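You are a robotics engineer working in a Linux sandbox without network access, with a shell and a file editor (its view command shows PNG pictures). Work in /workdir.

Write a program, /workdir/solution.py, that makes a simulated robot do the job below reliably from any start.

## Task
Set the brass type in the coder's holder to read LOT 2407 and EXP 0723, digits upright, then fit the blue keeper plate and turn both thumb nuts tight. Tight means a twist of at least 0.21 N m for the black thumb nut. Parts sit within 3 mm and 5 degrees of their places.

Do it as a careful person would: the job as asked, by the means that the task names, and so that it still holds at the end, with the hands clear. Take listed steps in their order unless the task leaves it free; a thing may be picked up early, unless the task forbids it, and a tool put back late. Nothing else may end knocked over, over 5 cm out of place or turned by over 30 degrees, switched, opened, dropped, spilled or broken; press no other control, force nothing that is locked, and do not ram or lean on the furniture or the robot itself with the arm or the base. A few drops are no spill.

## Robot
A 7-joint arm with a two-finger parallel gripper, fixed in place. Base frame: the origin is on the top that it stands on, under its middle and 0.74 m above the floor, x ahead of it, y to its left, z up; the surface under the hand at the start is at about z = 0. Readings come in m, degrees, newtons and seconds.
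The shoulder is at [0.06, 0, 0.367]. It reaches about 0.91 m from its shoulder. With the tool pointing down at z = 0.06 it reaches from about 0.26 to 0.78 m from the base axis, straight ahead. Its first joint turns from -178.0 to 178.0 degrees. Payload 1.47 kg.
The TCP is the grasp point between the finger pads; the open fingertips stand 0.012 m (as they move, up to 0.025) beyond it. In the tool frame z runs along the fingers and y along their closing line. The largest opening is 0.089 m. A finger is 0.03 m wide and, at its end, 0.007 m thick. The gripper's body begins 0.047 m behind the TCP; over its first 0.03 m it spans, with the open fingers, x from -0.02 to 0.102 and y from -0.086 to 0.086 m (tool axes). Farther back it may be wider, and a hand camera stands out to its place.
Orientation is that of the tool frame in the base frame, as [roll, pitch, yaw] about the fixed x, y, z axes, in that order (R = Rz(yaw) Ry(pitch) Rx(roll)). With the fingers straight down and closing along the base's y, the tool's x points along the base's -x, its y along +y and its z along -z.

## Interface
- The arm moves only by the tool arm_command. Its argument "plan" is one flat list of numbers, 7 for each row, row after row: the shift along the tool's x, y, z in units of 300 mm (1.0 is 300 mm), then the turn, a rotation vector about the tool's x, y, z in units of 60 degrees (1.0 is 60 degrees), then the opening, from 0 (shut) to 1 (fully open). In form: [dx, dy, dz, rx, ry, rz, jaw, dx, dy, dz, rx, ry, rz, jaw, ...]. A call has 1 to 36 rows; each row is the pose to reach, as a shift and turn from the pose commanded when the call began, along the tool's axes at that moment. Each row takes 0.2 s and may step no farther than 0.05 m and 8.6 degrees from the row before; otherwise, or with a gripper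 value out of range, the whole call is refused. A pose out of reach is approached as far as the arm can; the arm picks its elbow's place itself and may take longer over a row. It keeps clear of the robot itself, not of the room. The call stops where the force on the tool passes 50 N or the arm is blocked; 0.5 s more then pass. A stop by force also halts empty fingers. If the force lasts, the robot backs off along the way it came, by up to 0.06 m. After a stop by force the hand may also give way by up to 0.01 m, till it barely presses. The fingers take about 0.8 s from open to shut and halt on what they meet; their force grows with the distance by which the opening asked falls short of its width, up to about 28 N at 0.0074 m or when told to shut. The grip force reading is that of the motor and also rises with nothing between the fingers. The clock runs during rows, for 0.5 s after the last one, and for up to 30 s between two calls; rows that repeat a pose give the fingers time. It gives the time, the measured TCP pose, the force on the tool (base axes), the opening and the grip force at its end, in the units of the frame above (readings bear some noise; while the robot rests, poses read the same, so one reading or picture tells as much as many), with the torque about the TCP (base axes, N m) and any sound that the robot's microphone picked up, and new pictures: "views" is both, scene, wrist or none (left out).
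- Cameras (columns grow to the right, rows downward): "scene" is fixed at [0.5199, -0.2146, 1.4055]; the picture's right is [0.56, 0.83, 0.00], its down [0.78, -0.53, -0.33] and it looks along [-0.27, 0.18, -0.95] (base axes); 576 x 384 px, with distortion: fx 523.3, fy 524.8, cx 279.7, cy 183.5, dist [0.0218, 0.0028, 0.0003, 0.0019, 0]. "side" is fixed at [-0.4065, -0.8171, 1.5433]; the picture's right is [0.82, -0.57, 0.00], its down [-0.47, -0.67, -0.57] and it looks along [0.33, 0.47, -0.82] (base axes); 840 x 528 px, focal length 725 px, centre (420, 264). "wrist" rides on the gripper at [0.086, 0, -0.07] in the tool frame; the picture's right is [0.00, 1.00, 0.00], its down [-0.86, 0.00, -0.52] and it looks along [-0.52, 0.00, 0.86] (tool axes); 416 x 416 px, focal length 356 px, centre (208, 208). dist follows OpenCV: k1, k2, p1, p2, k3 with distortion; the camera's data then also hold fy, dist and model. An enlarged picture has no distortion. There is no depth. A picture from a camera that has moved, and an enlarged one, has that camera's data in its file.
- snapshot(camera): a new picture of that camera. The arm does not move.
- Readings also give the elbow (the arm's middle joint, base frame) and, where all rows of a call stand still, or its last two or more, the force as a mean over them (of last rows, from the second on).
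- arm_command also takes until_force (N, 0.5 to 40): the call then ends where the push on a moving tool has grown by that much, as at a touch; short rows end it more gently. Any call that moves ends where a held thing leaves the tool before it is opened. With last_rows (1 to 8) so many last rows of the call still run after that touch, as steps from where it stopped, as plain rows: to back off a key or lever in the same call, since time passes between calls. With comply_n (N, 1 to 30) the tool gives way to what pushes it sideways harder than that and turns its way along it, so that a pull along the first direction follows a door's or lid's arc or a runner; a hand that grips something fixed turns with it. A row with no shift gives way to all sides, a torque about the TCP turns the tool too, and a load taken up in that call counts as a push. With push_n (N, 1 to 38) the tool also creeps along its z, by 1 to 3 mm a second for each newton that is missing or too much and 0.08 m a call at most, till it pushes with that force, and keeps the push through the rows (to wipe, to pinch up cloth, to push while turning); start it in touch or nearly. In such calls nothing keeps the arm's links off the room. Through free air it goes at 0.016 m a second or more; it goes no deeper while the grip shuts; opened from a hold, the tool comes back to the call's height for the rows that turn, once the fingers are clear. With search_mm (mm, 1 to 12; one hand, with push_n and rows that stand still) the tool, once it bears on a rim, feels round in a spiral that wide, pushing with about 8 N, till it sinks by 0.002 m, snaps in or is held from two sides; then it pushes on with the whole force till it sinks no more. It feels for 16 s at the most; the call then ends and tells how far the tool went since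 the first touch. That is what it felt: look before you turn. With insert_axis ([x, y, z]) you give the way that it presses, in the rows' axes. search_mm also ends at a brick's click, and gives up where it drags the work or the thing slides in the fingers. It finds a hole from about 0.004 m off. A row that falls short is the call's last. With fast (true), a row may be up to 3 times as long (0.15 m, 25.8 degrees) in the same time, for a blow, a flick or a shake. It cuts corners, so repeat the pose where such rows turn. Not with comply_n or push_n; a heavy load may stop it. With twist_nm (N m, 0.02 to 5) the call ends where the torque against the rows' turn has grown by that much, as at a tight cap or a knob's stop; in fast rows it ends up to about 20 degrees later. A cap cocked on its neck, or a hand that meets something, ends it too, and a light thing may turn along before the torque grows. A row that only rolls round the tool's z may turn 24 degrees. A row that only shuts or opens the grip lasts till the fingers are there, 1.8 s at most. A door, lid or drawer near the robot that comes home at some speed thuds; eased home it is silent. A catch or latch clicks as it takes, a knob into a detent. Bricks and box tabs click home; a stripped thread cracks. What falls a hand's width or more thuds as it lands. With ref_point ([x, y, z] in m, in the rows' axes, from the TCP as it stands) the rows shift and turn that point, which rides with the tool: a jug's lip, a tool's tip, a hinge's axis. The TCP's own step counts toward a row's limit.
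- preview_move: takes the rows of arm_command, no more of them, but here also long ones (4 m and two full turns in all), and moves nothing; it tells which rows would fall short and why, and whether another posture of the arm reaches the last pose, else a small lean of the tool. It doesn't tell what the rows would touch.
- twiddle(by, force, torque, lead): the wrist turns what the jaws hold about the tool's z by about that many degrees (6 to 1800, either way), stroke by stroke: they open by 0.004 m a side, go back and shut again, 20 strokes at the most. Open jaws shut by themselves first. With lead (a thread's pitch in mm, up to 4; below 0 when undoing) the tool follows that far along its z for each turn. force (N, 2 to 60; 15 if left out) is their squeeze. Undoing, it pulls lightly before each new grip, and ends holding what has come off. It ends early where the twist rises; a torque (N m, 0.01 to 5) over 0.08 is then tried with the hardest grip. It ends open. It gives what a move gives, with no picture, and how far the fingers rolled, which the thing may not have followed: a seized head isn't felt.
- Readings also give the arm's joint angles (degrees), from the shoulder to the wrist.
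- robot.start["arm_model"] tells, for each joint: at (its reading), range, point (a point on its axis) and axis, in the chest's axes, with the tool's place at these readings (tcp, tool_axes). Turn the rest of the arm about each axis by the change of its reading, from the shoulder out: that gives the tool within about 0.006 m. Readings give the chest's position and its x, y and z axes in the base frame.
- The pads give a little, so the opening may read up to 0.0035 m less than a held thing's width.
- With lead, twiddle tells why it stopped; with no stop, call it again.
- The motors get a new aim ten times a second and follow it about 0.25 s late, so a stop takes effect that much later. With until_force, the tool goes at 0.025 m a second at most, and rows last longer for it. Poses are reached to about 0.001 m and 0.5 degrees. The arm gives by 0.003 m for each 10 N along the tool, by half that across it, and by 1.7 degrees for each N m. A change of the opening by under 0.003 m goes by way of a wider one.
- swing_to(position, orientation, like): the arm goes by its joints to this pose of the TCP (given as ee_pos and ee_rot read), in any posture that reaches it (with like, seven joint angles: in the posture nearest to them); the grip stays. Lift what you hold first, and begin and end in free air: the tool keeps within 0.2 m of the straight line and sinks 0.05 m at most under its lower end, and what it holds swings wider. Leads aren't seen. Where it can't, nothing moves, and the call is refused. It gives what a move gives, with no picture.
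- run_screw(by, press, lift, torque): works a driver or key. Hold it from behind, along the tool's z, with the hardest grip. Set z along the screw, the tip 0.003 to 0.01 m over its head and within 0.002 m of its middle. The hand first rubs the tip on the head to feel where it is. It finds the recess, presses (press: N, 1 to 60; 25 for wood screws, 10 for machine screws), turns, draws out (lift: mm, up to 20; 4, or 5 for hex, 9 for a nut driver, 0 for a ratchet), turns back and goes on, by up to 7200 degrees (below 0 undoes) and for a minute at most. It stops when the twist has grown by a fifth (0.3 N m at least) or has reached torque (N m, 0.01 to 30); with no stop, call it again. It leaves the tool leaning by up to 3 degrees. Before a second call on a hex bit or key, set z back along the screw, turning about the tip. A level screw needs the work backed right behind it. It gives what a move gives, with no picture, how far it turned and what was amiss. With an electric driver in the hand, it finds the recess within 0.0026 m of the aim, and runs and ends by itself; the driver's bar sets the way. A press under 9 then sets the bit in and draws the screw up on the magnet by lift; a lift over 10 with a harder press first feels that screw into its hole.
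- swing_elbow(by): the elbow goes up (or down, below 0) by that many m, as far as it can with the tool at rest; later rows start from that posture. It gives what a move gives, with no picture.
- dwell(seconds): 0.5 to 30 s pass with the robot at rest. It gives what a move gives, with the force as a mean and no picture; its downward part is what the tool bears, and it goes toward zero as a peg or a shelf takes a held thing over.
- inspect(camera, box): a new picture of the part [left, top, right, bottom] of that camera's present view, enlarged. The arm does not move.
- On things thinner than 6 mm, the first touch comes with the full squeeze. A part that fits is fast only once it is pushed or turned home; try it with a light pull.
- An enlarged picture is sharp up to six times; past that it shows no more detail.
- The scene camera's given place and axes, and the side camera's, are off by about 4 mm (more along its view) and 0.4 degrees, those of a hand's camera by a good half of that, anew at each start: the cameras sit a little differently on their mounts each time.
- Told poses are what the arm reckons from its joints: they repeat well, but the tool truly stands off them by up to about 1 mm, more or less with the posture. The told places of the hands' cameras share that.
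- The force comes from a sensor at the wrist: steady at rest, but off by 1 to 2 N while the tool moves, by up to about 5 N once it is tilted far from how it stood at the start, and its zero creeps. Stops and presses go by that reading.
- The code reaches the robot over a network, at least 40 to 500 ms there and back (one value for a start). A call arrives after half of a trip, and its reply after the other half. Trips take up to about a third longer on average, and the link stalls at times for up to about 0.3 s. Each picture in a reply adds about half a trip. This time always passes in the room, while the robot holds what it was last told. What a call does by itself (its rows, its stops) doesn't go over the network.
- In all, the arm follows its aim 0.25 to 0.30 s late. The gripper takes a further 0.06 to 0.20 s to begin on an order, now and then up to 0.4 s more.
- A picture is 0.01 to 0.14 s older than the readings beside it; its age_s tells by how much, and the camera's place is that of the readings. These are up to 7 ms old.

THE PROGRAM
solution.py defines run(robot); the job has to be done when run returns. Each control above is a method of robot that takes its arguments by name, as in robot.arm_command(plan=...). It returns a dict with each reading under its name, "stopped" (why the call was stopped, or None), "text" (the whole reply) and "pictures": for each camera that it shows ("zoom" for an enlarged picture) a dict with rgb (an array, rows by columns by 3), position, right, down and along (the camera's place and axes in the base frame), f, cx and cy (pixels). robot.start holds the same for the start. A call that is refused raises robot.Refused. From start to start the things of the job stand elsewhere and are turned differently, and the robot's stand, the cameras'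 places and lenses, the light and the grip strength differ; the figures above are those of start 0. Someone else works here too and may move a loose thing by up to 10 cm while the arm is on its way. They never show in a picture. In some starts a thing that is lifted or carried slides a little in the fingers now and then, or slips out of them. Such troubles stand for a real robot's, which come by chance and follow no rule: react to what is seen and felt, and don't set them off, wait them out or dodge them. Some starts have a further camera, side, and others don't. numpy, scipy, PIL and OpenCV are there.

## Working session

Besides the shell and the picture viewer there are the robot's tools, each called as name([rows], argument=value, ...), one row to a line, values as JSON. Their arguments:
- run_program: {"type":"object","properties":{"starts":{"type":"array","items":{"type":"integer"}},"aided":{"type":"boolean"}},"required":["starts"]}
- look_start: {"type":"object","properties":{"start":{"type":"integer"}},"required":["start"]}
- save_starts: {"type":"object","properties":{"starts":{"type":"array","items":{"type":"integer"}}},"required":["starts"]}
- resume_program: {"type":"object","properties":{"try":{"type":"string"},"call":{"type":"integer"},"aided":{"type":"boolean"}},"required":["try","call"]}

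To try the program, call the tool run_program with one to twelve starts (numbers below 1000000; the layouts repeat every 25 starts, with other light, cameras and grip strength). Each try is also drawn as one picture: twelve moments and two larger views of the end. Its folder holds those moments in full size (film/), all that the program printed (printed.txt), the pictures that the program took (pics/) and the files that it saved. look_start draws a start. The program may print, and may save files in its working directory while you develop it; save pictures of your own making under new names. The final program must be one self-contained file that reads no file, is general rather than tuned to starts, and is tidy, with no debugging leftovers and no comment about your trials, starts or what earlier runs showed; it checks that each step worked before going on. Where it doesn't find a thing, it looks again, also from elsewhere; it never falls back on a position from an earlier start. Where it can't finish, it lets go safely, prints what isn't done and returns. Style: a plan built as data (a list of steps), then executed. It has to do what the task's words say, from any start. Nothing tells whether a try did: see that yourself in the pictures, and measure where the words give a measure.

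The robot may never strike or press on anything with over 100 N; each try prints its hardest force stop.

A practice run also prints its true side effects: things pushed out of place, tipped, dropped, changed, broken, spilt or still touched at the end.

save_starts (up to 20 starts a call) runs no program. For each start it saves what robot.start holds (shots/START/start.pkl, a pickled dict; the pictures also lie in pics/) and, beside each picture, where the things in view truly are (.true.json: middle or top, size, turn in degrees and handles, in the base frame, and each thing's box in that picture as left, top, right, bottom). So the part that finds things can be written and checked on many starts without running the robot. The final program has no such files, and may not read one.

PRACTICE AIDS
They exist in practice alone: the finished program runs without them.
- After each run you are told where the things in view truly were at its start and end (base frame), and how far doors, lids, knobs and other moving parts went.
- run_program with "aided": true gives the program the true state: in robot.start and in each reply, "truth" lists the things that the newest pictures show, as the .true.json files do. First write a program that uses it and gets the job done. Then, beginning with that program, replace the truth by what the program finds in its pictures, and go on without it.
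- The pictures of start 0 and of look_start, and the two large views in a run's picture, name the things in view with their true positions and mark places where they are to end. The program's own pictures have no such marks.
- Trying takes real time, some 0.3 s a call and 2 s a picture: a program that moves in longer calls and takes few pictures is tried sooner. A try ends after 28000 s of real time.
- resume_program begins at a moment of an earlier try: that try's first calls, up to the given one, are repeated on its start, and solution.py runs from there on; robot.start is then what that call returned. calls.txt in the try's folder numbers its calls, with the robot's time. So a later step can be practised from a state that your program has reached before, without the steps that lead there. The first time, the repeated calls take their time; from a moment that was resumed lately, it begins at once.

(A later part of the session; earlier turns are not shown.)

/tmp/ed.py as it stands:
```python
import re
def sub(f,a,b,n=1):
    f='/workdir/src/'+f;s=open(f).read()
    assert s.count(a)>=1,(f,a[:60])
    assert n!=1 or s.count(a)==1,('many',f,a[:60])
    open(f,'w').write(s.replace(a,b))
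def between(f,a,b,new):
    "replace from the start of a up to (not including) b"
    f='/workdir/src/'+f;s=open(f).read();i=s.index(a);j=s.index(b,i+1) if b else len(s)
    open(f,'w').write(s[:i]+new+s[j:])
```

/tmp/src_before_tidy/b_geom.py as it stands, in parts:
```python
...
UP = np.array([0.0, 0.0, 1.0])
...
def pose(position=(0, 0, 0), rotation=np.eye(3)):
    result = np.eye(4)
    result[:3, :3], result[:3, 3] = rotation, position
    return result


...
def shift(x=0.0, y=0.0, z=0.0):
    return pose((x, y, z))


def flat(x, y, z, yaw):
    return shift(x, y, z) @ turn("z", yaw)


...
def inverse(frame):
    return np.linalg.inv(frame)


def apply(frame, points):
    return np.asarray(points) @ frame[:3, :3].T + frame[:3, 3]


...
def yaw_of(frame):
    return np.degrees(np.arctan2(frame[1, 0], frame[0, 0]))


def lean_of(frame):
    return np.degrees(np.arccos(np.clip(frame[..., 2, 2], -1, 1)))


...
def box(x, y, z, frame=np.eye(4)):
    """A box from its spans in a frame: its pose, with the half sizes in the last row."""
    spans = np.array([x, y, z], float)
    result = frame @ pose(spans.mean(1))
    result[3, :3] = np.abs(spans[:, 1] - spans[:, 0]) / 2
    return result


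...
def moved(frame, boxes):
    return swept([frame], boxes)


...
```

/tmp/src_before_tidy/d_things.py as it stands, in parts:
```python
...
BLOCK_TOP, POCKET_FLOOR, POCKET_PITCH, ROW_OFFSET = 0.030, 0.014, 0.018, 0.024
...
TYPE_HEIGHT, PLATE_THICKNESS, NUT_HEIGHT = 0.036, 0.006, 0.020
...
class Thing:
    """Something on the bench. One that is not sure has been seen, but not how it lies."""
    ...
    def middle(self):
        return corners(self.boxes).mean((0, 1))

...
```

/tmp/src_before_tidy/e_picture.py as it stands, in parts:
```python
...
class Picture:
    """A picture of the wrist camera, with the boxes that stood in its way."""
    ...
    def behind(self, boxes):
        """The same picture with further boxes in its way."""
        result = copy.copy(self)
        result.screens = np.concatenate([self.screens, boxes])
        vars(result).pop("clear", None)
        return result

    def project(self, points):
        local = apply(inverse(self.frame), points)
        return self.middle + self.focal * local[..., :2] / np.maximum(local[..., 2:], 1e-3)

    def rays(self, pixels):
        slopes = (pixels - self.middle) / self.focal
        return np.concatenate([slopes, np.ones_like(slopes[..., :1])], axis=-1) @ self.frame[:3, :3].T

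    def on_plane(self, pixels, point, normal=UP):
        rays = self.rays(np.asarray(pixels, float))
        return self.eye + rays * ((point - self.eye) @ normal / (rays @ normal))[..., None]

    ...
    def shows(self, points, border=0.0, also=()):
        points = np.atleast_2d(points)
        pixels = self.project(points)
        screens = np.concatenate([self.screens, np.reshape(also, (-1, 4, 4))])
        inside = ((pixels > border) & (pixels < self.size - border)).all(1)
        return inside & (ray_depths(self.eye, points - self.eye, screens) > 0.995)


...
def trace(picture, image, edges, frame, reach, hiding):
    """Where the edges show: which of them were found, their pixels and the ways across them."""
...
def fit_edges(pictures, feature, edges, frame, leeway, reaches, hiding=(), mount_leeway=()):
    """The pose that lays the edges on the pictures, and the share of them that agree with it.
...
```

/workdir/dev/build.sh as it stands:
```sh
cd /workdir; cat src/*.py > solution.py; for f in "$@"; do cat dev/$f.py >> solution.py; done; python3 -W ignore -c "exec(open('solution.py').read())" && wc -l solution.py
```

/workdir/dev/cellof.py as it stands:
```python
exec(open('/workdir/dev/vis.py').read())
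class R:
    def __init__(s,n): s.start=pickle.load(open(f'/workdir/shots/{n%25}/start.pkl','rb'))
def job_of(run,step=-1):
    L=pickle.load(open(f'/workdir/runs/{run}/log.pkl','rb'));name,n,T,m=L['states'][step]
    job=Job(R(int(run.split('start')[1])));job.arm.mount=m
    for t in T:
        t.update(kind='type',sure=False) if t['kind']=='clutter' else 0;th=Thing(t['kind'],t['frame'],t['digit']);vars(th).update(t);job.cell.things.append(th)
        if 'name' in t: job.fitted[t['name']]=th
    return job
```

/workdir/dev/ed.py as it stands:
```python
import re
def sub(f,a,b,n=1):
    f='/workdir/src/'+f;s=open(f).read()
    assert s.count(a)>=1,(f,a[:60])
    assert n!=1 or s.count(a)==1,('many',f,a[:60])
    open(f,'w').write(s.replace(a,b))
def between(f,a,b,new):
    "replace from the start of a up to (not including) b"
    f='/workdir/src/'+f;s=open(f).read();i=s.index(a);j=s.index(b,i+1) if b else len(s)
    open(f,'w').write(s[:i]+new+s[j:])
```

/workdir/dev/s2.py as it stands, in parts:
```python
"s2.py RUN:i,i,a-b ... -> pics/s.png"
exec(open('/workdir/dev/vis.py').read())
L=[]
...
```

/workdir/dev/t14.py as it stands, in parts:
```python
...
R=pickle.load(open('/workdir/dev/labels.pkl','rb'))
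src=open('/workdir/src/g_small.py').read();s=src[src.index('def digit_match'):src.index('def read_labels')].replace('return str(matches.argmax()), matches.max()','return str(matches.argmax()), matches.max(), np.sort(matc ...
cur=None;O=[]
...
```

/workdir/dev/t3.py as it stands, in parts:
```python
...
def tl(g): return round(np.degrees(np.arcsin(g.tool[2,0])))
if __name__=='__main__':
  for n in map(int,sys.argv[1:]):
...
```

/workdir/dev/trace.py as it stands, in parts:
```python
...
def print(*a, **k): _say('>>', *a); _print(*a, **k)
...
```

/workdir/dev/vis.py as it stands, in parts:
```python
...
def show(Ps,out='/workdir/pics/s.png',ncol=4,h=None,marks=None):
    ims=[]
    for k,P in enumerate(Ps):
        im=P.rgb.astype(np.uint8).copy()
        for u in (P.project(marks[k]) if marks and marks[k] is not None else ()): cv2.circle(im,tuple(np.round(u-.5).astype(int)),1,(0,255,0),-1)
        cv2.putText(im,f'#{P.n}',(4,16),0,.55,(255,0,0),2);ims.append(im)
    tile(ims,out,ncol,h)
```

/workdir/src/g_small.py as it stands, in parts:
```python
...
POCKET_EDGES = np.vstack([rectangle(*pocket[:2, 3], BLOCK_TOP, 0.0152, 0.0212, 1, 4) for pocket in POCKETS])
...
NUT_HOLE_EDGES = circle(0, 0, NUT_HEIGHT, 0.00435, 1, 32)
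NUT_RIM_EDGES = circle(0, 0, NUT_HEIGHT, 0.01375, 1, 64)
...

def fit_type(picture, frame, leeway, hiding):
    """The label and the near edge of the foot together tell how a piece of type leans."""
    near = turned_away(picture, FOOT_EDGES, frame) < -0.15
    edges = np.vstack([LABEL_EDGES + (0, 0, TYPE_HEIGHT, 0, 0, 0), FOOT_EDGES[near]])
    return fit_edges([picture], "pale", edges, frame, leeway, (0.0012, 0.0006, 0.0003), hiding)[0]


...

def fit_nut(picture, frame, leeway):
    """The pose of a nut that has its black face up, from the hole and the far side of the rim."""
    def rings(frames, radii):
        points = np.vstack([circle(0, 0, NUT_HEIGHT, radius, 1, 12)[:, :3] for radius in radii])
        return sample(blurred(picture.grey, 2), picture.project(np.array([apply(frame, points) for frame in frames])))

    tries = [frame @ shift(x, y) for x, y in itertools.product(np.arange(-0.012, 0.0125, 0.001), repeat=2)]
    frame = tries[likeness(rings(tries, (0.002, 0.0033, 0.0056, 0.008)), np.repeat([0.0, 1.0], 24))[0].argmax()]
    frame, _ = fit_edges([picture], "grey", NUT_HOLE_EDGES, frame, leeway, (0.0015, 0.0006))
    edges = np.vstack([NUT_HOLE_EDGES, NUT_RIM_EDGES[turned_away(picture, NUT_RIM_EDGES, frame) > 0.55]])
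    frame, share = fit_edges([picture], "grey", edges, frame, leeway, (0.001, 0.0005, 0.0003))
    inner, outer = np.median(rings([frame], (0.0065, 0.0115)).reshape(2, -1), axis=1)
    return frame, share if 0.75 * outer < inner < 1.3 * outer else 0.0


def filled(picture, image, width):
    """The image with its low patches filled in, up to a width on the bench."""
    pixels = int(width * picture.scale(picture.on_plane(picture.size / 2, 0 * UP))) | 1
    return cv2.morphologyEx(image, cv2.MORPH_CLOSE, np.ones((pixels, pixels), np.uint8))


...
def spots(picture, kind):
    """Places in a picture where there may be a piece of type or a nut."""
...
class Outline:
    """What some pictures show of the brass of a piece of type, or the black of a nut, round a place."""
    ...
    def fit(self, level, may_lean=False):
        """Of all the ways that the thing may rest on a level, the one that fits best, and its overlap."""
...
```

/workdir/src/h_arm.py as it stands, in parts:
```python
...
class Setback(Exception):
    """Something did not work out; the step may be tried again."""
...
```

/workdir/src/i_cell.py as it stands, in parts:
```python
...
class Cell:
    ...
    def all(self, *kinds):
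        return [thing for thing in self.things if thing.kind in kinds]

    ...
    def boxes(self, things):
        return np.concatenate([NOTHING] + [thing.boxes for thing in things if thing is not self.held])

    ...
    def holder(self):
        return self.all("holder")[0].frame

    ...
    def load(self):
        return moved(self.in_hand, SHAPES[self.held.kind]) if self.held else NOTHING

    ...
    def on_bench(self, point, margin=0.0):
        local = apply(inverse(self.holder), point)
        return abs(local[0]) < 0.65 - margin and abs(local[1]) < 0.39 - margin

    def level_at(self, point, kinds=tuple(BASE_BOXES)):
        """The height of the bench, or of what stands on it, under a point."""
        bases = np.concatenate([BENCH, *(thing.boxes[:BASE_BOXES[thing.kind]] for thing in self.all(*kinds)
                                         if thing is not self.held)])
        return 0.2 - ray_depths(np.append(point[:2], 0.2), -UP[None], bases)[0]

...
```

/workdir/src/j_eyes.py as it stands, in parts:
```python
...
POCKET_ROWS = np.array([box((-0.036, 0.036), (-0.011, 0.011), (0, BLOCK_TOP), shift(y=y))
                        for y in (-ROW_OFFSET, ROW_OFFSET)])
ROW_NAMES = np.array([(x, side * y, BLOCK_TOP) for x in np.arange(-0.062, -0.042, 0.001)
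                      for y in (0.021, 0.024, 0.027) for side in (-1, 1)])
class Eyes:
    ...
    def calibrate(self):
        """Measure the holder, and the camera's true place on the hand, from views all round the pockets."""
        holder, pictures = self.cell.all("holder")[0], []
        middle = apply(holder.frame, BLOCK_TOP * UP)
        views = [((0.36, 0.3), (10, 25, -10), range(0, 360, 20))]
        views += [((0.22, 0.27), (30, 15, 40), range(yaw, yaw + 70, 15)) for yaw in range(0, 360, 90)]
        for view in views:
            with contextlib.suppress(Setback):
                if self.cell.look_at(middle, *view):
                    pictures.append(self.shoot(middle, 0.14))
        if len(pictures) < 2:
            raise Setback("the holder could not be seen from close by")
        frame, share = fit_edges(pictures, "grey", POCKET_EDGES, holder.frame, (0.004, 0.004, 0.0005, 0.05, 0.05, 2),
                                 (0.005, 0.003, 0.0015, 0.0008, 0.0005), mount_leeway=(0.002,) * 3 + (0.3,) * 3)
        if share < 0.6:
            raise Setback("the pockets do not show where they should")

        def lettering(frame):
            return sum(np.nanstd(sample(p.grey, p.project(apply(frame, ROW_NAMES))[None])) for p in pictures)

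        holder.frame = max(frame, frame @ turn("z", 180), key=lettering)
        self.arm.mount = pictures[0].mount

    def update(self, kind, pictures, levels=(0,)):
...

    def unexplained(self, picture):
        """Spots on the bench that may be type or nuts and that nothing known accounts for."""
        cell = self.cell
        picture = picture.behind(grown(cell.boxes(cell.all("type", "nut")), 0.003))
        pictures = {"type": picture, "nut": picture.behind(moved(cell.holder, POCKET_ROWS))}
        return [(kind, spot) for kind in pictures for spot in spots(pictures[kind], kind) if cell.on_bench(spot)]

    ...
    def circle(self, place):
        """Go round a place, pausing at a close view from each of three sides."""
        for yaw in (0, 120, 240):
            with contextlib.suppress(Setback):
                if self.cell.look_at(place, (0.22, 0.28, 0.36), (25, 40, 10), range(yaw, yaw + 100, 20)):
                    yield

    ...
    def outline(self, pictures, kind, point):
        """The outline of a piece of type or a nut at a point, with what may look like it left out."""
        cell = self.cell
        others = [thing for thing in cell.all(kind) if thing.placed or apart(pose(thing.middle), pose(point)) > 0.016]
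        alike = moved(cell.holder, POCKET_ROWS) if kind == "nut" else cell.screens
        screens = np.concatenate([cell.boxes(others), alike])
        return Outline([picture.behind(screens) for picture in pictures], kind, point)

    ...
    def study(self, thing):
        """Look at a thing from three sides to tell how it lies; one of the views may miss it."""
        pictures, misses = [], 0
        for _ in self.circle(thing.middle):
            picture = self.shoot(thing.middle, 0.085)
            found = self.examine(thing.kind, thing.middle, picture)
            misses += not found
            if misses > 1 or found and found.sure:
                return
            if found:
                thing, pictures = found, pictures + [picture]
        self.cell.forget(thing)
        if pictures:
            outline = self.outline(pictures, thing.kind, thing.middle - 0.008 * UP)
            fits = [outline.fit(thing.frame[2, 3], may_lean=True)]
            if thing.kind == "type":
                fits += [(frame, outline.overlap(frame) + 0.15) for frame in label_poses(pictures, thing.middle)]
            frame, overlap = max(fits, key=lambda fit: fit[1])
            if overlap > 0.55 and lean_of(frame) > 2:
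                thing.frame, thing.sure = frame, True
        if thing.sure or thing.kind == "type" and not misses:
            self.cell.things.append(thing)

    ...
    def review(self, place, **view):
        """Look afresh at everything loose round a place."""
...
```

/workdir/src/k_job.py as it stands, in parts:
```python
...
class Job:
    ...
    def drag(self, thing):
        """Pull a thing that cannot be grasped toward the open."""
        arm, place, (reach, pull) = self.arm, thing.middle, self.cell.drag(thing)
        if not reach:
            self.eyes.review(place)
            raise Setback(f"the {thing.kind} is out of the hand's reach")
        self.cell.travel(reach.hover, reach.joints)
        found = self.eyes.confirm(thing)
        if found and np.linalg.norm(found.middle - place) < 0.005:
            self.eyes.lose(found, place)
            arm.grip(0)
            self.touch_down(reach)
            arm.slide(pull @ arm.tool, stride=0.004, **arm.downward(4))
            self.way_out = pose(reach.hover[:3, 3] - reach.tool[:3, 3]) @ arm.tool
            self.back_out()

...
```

```bash
cd /workdir && cat > /tmp/e.py <<'E'
exec(open('/workdir/dev/ed.py').read())
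between('j_eyes.py','''        frame, share = fit_edges(pictures, "grey", POCKET_EDGES, holder.frame''','''        def lettering''','''        frame, mount, share = fit_pockets(pictures, holder.frame)
        if share < 0.65:
            raise Setback("the pockets do not show where they should")
        for picture in pictures:
            picture.mount = self.arm.mount = mount

''')
sub('j_eyes.py','''        self.arm.mount = pictures[0].mount
''','')
sub('g_small.py','''def fit_type(picture''','''def fit_pockets(pictures, frame):
    """The holder's pose, the camera's place on the hand and the share of edges that agree, from a rough pose."""
    fits = []
    for x, y in itertools.product((0, -0.005, 0.005), repeat=2):
        copies = [copy.copy(picture) for picture in pictures]
        found, share = fit_edges(copies, "grey", POCKET_EDGES, frame @ shift(x, y), (0.006, 0.006, 5e-4, 0.05, 0.05, 2),
                                 (0.005, 0.003, 0.0015, 0.0008, 0.0005), mount_leeway=(0.002,) * 3 + (0.3,) * 3)
        fits.append((found, copies[0].mount, share))
    return max(fits, key=lambda fit: fit[2])


def fit_type(picture''')
E
python3 /tmp/e.py; sed -n '/def calibrate/,/def update/p' src/j_eyes.py | tail -18; cat > dev/t20.py <<'E'
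exec(open('/workdir/dev/cellof.py').read())
def rel(A,B):
    D=inverse(A)@B;return np.append(D[:3,3]*1e3,np.degrees(Rotation.from_matrix(D[:3,:3]).magnitude())).round(1).tolist()
rng=np.random.default_rng(0)
for run in sys.argv[1:]:
    P,S=load(run);job=job_of(run,1);H=job.cell.holder
    k=next(i for i,p in enumerate(P) if p.focal>400);W=P[:k];m0=W[0].mount
    Z=[p for p in P[k:k+5] if p.focal>400 and np.linalg.norm(p.project(apply(H,BLOCK_TOP*UP))-p.size/2)<60]
    for p in Z:p.mount=m0
    out=[run[4:]]
    for r in (0,.006,.009):
        a=rng.uniform(0,6.3);t=time.time();G,m,sh=fit_pockets(Z,flat(*H[:2,3],0,yaw_of(H)+rng.normal(0,.7))@shift(r*np.cos(a),r*np.sin(a)))
        out+=[round(sh,2),rel(H,G)]
    print(*out,rel(job.arm.mount,m),round(time.time()-t,1),flush=True)
E
python3 -W ignore dev/t20.py $(cd runs; ls -d 032_*) 2>&1 | sed 's/-0.0/0/g; s/0\.0,/0,/g'
```

```text
        for view in views:
            with contextlib.suppress(Setback):
                if self.cell.look_at(middle, *view):
                    pictures.append(self.shoot(middle, 0.14))
        if len(pictures) < 2:
            raise Setback("the holder could not be seen from close by")
        frame, mount, share = fit_pockets(pictures, holder.frame)
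        if share < 0.65:
            raise Setback("the pockets do not show where they should")
        for picture in pictures:
            picture.mount = self.arm.mount = mount

        def lettering(frame):
            return sum(np.nanstd(sample(p.grey, p.project(apply(frame, ROW_NAMES))[None])) for p in pictures)

        holder.frame = max(frame, frame @ turn("z", 180), key=lettering)

    def update(self, kind, pictures, levels=(0,)):
start10 0.93 [0, 0, 0, 0.0] 0.91 [0, 0, 0, 0.0] 0.92 [0, 0, 0, 0.0] [0, 0, 0, 0.0] 1.8
start11 0.95 [0, 0, 0, 0.0] 0.94 [0, 0, 0, 0.0] 0.94 [0, 0, 0, 0.0] [0, 0, 0, 0.0] 1.9
start14 0.93 [0, 0, 0, 0.0] 0.93 [0, 0, 0, 0.0] 0.93 [0, 0, 0, 0.0] [0, 0, 0, 0.0] 1.9
start15 0.96 [0, 0, 0, 0.0] 0.95 [0, 0, 0, 0.0] 0.95 [0, 0, 0, 0.0] [0, 0, 0, 0.0] 1.9
start16 0.92 [-0.2, 0.1, 0, 0.0] 0.92 [-0.2, 0.1, 0, 0.1] 0.92 [-0.2, 0.1, 0, 0.0] [-0.7, 0.8, -0.2, 0.3] 2.0
start17 0.92 [0, 0, 0, 0.0] 0.92 [0, 0, 0, 0.0] 0.91 [0, 0, 0, 0.0] [0, 0, 0, 0.0] 2.1
start2 0.95 [0, 0, 0, 0.0] 0.95 [0, 0, 0, 0.0] 0.95 [0, 0, 0, 0.0] [0, 0, 0, 0.0] 1.8
start4 0.98 [0, 0, 0, 0.0] 0.97 [0, 0, 0, 0.0] 0.98 [0, 0, 0, 0.0] [0, 0, -0.1, 0.0] 2.0
start6 0.85 [0, 0, 0, 0.0] 0.85 [0, 0, 0, 0.0] 0.85 [0, 0, 0, 0.0] [0, 0, 0, 0.0] 2.1
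start7 0.94 [0, 0, 0, 0.0] 0.95 [0, 0, 0, 0.0] 0.94 [0, 0, 0, 0.0] [0, 0, 0, 0.0] 2.0
start8 0.9 [0, 0, 0, 0.0] 0.89 [0, 0, 0, 0.0] 0.9 [0, 0, 0, 0.0] [0, 0, 0, 0.0] 2.2
start9 0.86 [0, 0, 0, 0.0] 0.86 [0, 0, 0, 0.0] 0.85 [0, 0, 0, 0.0] [0, 0, 0, 0.0] 2.3
```

```bash
cd /workdir && cat > /tmp/e.py <<'E'
exec(open('/workdir/dev/ed.py').read())
sub('k_job.py','''        if not reach:
            raise Setback(f"there is no room to turn {part.name}")''','''        if not reach:
            self.eyes.review(cell.holder[:3, 3])
            raise Setback(f"there is no room to turn {part.name}")''')
E
python3 /tmp/e.py; cat > dev/t21.py <<'E'
"phantom nuts: which close-ups give an unsure nut"
exec(open('/workdir/dev/cellof.py').read())
import re
out=[]
for run in sys.argv[1:]:
    P,S=load(run);seen=[]
    for m in re.findall(r'#(\d+) study nut \[([^\]]*)\] \[\] pic (\d+)',open(f'runs/{run}/trace.txt').read()):
        n,pt,i=int(m[0]),np.array(m[1].split(),float)/1e3,int(m[2])
        if any(np.linalg.norm(pt-q)<.03 for q in seen):continue
        seen.append(pt)
        c=[p for p in P[:i+1] if p.focal>400 and np.linalg.norm(p.project(pt)-p.size/2)<90 and p.n<P[i].n]
        k=sum(1 for p in P[i-2:i+1] if p.focal>400 and np.linalg.norm(p.project(pt)-p.size/2)<60)
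        print(run,pt,i,k)
        if c:out.append(c[-1])
show(out,ncol=7,h=190)
E
python3 -W ignore dev/t21.py 032_start{6,14,10,2,4,7,8,9}
```

```text
032_start6 [0.2896 0.128  0.0491] 208 1
032_start6 [0.2723 0.1487 0.0251] 265 1
032_start14 [ 0.5215 -0.0443  0.018 ] 87 3
032_start14 [ 0.4665 -0.0969  0.018 ] 187 3
032_start14 [ 0.4332 -0.0196  0.0493] 222 1
032_start10 [ 0.4313 -0.0905  0.0552] 185 2
032_start2 [-0.3027 -0.1382  0.018 ] 446 1
032_start4 [0.2758 0.0836 0.0483] 72 1
032_start4 [ 0.3209 -0.0044  0.0243] 118 1
032_start7 [ 0.3908 -0.0405  0.0483] 250 1
032_start8 [ 0.2585 -0.0354  0.0482] 159 1
032_start8 [ 0.3012 -0.0536  0.0242] 160 1
032_start9 [ 0.3967 -0.0295  0.0234] 53 1
032_start9 [0.521  0.0429 0.0476] 125 1
032_start9 [ 0.4395 -0.019   0.0242] 234 1
```

View /workdir/pics/s.png

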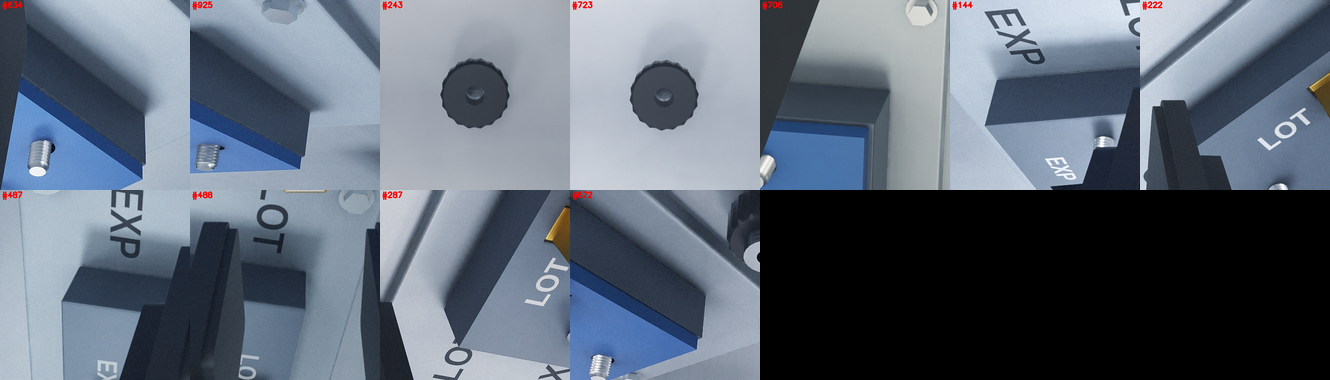

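```bash
cd /workdir && cat > /tmp/e.py <<'E'
exec(open('/workdir/dev/ed.py').read())
sub('j_eyes.py','''ROW_NAMES =''','''BLOCK_WALLS = np.array([box((x, x), (-0.042, 0.042), (0, BLOCK_TOP)) for x in (-0.09, 0.09)]
                       + [box((-0.09, 0.09), (y, y), (0, BLOCK_TOP)) for y in (-0.042, 0.042)])
ROW_NAMES =''')
sub('j_eyes.py','''    def unexplained(self, picture):''','''    def lookalikes(self, picture, kind):
        """What may pass for a part: the leaflet's drawings of type, or the holder's dark pockets and walls."""
        if kind == "type":
            return self.cell.screens
        holder = self.cell.holder
        middles, eye = BLOCK_WALLS[:, :2, 3], apply(inverse(holder), picture.eye)[:2]
        return moved(holder, np.concatenate([POCKET_ROWS, BLOCK_WALLS[((eye - middles) * middles).sum(1) > 0]]))

    def unexplained(self, picture):''')
sub('j_eyes.py','''        pictures = {"type": picture, "nut": picture.behind(moved(cell.holder, POCKET_ROWS))}
        return [(kind, spot) for kind in pictures for spot in spots(pictures[kind], kind) if cell.on_bench(spot)]''','''        return [(kind, spot) for kind in ("type", "nut")
                for spot in spots(picture.behind(self.lookalikes(picture, kind)), kind) if cell.on_bench(spot)]''')
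sub('j_eyes.py','''        alike = moved(cell.holder, POCKET_ROWS) if kind == "nut" else cell.screens
        screens = np.concatenate([cell.boxes(others), alike])
        return Outline([picture.behind(screens) for picture in pictures], kind, point)''','''        pictures = [picture.behind(cell.boxes(others)).behind(self.lookalikes(picture, kind)) for picture in pictures]
        return Outline(pictures, kind, point)''')
E
python3 /tmp/e.py; grep -n "nut" runs/032_start14/trace.txt | grep -v "stroke" | head -24 | cut -c1-200; cat > dev/t22.py <<'E'
exec(open('/workdir/dev/cellof.py').read())
P,S=load('032_start14');L=[];M=[]
for i,pt in ((85,(.5215,-.0443)),(86,(.5215,-.0443)),(87,(.5215,-.0443)),(185,(.4665,-.0969)),(186,(.4665,-.0969)),(187,(.4665,-.0969))):
    F,sh=fit_nut(P[i],pose((*pt,0)),(0.003, 0.003, 0.0005, 0.1, 0.1, 0.1));print(i,F[:3,3],sh,P[i].focal)
    L.append(P[i]);M.append(apply(F,np.vstack([NUT_HOLE_EDGES,NUT_RIM_EDGES])[::2,:3]))
show(L,ncol=3,marks=M)
E
python3 -W ignore dev/t22.py
```

```text
3:108s #62 study nut [ 367.1 -113.5   18. ] [('n', None, array([ 368. , -116.6,    8. ]), [-0.0, 0.0, 1.0])] pic 34
62:420s #246 study nut [521.5 -44.3  18. ] [] pic 87
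67:501s #279 study nut [521.8 -43.9  18. ] [('n', None, array([521.6, -43.7,   8.1]), [-0.0, -0.0, 1.0])] pic 97
139:981s #560 == tighten the left thumb nut
140:988s #565 confirm nut None None [-0.7 -0.2  0. ] r[-0. -0. -0.]
141:999s #570 took nut None True (180, '', 'awk', np.int64(0)) w 0.0296 q5 2
142:1004s #573   measure nut None [1.  0.3 0.6] r[0.3 0.5 0. ] pic 174
145:1021s #580   measure nut None [-0.2 -0.1 -0.1] r[0.2 0.1 0. ] pic 175
165:1284s #698   measure nut None [ 0.   0.4 -0.1] r[-0.1  0.6 -0. ] pic 176
166:1284s #698 == tighten the right thumb nut
168:1289s #703 >> Setback (tighten the right thumb nut): something is in the way of the right thumb nut
169:1297s #707 confirm nut None None [-0.  -0.2 -0.1] r[0. 0. 0.]
170:1305s #712 >> Setback (tighten the right thumb nut): the nut is not in the fingers
171:1333s #726 study nut [466.5 -96.9  18. ] [] pic 187
174:1357s #734 confirm nut None None [-0.1 -0.1  0.1] r[-0.  0. -0.]
175:1368s #740 took nut None True (180, '', 'awk', np.int64(0)) w 0.0289 q5 0
176:1372s #743 DROPPED nut None [465.7 -96.9 112.5]
177:1372s #743 >> Setback (tighten the right thumb nut): the nut is not in the fingers
178:1398s #756 study nut [514.7 -27.8  18. ] [('n', None, array([514.6, -27.4,  12. ]), [0.0, 0.0, -1.0])] pic 198
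180:1422s #761 confirm nut None None [-0.2 -1.   0. ] r[ 0.  -0.  26.1]
181:1422s #761 took nut None False (40, 'aside', 'awk', np.int64(0)) w 0.0429 q5 -14
182:1428s #765 confirm nut None None [0.6 0.8 0. ] r[-0.  0. -0.]
183:1440s #772 took nut None True (40, 'aside', 'awk', np.int64(0)) w 0.0292 q5 -20
184:1478s #792 study nut [518.7 -42.3  18. ] [('n', None, array([519.3, -42.1,  14.4]), [-1.0, 0.0, 0.0])] pic 208
85 [ 0.5215 -0.0442 -0.    ] 0.65625 1074.6
86 [ 0.5127 -0.0352 -0.0001] 0.0 1082.4
87 [ 0.5329 -0.0459 -0.    ] 0.0 1074.6
185 [ 0.4769 -0.0931  0.    ] 0.0 1082.4
186 [ 0.457 -0.09  -0.   ] 0.0 1082.4
187 [ 0.4745 -0.1054 -0.    ] 0.0 1082.4
```

View /workdir/pics/s.png

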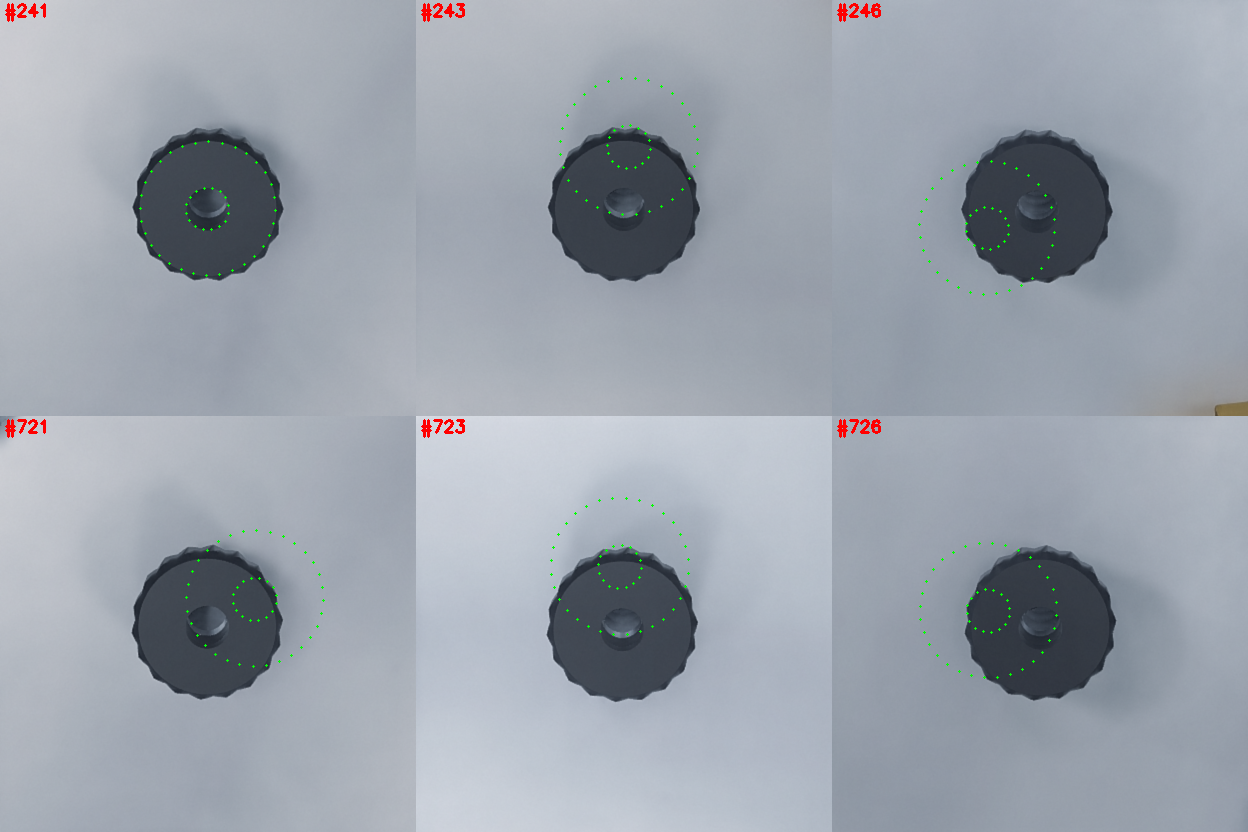

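```bash
cd /workdir && cat > dev/t23.py <<'E'
"old vs new fit_nut on logged close-ups"
exec(open('/workdir/dev/vis.py').read())
import re,os
if not os.path.exists('/tmp/nutpics.pkl'):
    C=[]
    for f in sorted(glob.glob('runs/0[23]*/trace.txt')):
        run=f.split('/')[1]
        if int(run[:3])<23: continue
        try:P,S=load(run)
        except Exception: continue
        tx=open(f).read()
        for m in re.findall(r'measure nut None (.*) pic (\d+)',tx):
            p=P[int(m[1])];top=p.eye+p.rays(p.size/2.)*.06*p.focal/416
            C.append((run,'hand' if p.width<.035 else 'seat',m[0],p,pose(top-NUT_HEIGHT*UP)))
        for m in re.findall(r'#(\d+) confirm nut None None \[.*r\[ ?-?0\. +-?0\. +-?0\.\]',tx):
            c=[p for p in P if int(m)-5<p.n<=int(m) and p.focal>400]
            if c: p=c[0];C.append((run,'hover','',p,pose(p.on_plane(p.size/2.,.008*UP)*(1,1,0))))
    P,S=load('032_start14')
    for i,pt in ((85,(.5215,-.0443)),(86,(.5215,-.0443)),(87,(.5215,-.0443)),(185,(.4665,-.0969)),(186,(.4665,-.0969)),(187,(.4665,-.0969))):C.append(('032_start14','steep','',P[i],pose((*pt,0))))
    pickle.dump([(a,b,c,dict(rgb=p.rgb.astype(np.uint8),f=p.focal,cx=p.middle[0],cy=p.middle[1]),p.tool,p.mount,p.screens,p.n,F) for a,b,c,p,F in C],open('/tmp/nutpics.pkl','wb'))
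C=[]
for a,b,c,d,T,m,sc,n,F in pickle.load(open('/tmp/nutpics.pkl','rb')):
    p=Picture(d,T,m,sc);p.n=n;C.append((a,b,c,p,F))
new_fit=fit_nut
src=open('/tmp/src_before_tidy/g_small.py').read();exec(src[src.index('def fit_nut'):src.index('def filled')].replace('def fit_nut','def old_fit').replace('NUT_RIM_EDGES','OLD_RIM'));OLD_RIM=circle(0,0,NUT_HEIGHT,.01375,1,64)
if __name__=='__main__':
  R={};bad=[];M=[]
  for run,kind,res,p,F in C:
    lw=(0.003,0.003,0.003,4,4,0.1) if kind in('hand','seat') else (0.003,0.003,0.0005,.1,.1,.1)
    (A,a),(B,b)=old_fit(p,F,lw),new_fit(p,F,lw);d=(B[:3,3]-A[:3,3])@p.tool[:3,:3]*1e3
    R.setdefault(kind,[]).append((a,b,*d))
    if b<.8 or a<.72 or np.linalg.norm(d)>.6: print(run,kind,p.n,round(a,2),round(b,2),d.round(1));bad.append(p);M.append(apply(B,NUT_HOLE_EDGES[::2,:3]))
  for k,v in R.items(): v=np.array(v);print(k,len(v),'old',np.percentile(v[:,0],(0,5,50)).round(2),'new',np.percentile(v[:,1],(0,5,50)).round(2),'d',np.median(v[:,2:],0).round(2),np.percentile(np.abs(v[:,2:]),90,axis=0).round(2))
  if bad: show(bad[:24],ncol=6,h=210,marks=M[:24])
E
python3 -W ignore dev/t23.py | tail -40
```

```text
031_start6 seat 558 0.77 0.77 [0. 0. 0.]
031_start6 hover 745 0.0 0.0 [0. 0. 0.]
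031_start6 hover 767 0.0 0.0 [0. 0. 0.]
032_start10 seat 591 0.79 0.79 [0. 0. 0.]
032_start10 hover 686 0.38 0.38 [0. 0. 0.]
032_start11 hand 693 0.7 0.7 [0. 0. 0.]
032_start11 hover 617 0.0 0.0 [0. 0. 0.]
032_start11 hover 1324 0.0 0.0 [0. 0. 0.]
032_start14 hover 764 0.62 0.62 [0. 0. 0.]
032_start14 hover 833 0.41 0.41 [0. 0. 0.]
032_start14 hover 864 0.62 0.62 [0. 0. 0.]
032_start15 hover 847 0.0 0.0 [0. 0. 0.]
032_start16 hover 663 0.0 0.0 [0. 0. 0.]
032_start16 hover 694 0.38 0.38 [0. 0. 0.]
032_start16 hover 763 0.0 0.0 [0. 0. 0.]
032_start16 hover 885 0.25 0.25 [0. 0. 0.]
032_start17 hover 511 0.78 0.78 [0. 0. 0.]
032_start17 hover 632 0.34 0.34 [0. 0. 0.]
032_start17 hover 715 0.24 0.24 [0. 0. 0.]
032_start2 hover 613 0.78 0.78 [0. 0. 0.]
032_start2 hover 645 0.37 0.37 [0. 0. 0.]
032_start2 hover 666 0.63 0.63 [0. 0. 0.]
032_start6 seat 653 0.79 0.79 [0. 0. 0.]
032_start7 seat 746 0.75 0.75 [0. 0. 0.]
032_start7 hover 678 0.0 0.0 [0. 0. 0.]
032_start8 hover 606 0.0 0.0 [0. 0. 0.]
032_start8 hover 799 0.0 0.0 [0. 0. 0.]
032_start9 seat 776 0.79 0.79 [0. 0. 0.]
032_start9 hover 893 0.22 0.22 [0. 0. 0.]
032_start9 hover 921 0.41 0.41 [0. 0. 0.]
032_start14 steep 241 0.66 0.66 [0. 0. 0.]
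032_start14 steep 243 0.0 0.0 [0. 0. 0.]
032_start14 steep 246 0.0 0.0 [0. 0. 0.]
032_start14 steep 721 0.0 0.0 [0. 0. 0.]
032_start14 steep 723 0.0 0.0 [0. 0. 0.]
032_start14 steep 726 0.0 0.0 [0. 0. 0.]
hand 75 old [0.7 0.9 1. ] new [0.7 0.9 1. ] d [0. 0. 0.] [0. 0. 0.]
seat 148 old [0.75 0.81 0.94] new [0.75 0.81 0.94] d [0. 0. 0.] [0. 0. 0.]
hover 192 old [0.   0.   0.88] new [0.   0.   0.88] d [0. 0. 0.] [0. 0. 0.]
steep 6 old [0. 0. 0.] new [0. 0. 0.] d [0. 0. 0.] [0. 0. 0.]
```

View /workdir/pics/s.png

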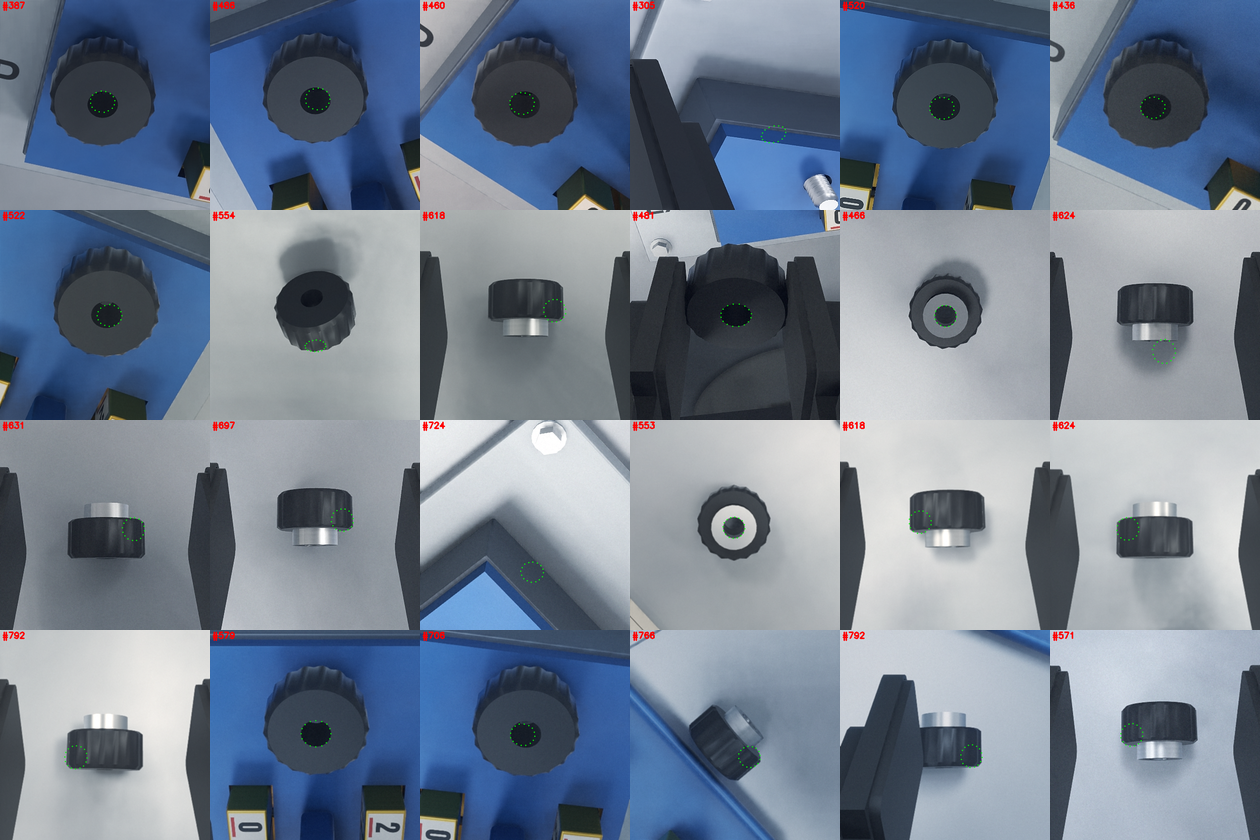

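```bash
cd /workdir && cat > /tmp/e.py <<'E'
exec(open('/workdir/dev/ed.py').read())
sub('j_eyes.py','''            if overlap > 0.55 and lean_of(frame) > 2:
''','''            if overlap > 0.55 and lean_of(frame) > 2 or overlap > 0.7 and thing.kind == "nut":
''')
E
python3 /tmp/e.py; cat > dev/t18.py <<'E'
exec(open('/workdir/dev/cellof.py').read())
for run,step,sets in (('032_start11',-3,[([185,186,187],(.299,-.204))]),('032_start14',-2,[([85,86,87],(.5215,-.0443)),([185,186,187],(.4665,-.0969))])):
    P,S=load(run);job=job_of(run,step);job.cell.things=[t for t in job.cell.things if t.kind!='nut']
    for ids,xy in sets:
        pt=np.array([*xy,.018]);lv=job.cell.level_at(pt)
        print([round(float(job.eyes.outline([P[i]],'nut',pt-.008*UP).fit(lv)[1]),2) for i in ids],end=' ')
        o=job.eyes.outline([P[i] for i in ids],'nut',pt-.008*UP);f,v=o.fit(lv,True);print('  all',round(v,2),f[2,:3],Thing('nut',f).middle)
# phantom count in wide pictures, before/after
for run in ('032_start6','032_start14','032_start4','032_start8','032_start9'):
    P,S=load(run);n=0;w=0;ph=[]
    for p in P[20:]:
        if p.focal>400:continue
        job=job_of(run,max(k for k,s in enumerate(S) if s[1]<=p.n))
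        if not job.cell.all('holder'):continue
        w+=1
        for kind,spot in job.eyes.unexplained(p):
            l=apply(inverse(job.cell.holder),spot)
            if kind=='nut' and abs(l[0])<.14 and abs(l[1])<.08 and p.shows(spot,12)[0]:ph.append((p.n,*(l[:2]*1e3).round().astype(int).tolist()))
    print(run,w,ph)
E
python3 -W ignore dev/t18.py
```

```text
[0.68, 0.67, 0.55]   all 0.64 [-0.3743 -0.059  -0.9254] [ 0.2989 -0.2036  0.0176]
[0.92, 0.92, 0.93]   all 0.92 [0. 0. 1.] [ 0.5219 -0.0439  0.008 ]
[0.92, 0.92, 0.93]   all 0.92 [0. 0. 1.] [ 0.4669 -0.0972  0.008 ]
032_start6 72 [(344, -25, 70)]
032_start14 76 []
032_start4 46 []
032_start8 63 []
032_start9 85 [(676, 132, 66), (681, 129, 68)]
```

```bash
cd /workdir && sh dev/build.sh trace && awk 'length>120{print FILENAME":"FNR": "length}' src/*.py
```

```text
2094 solution.py
```

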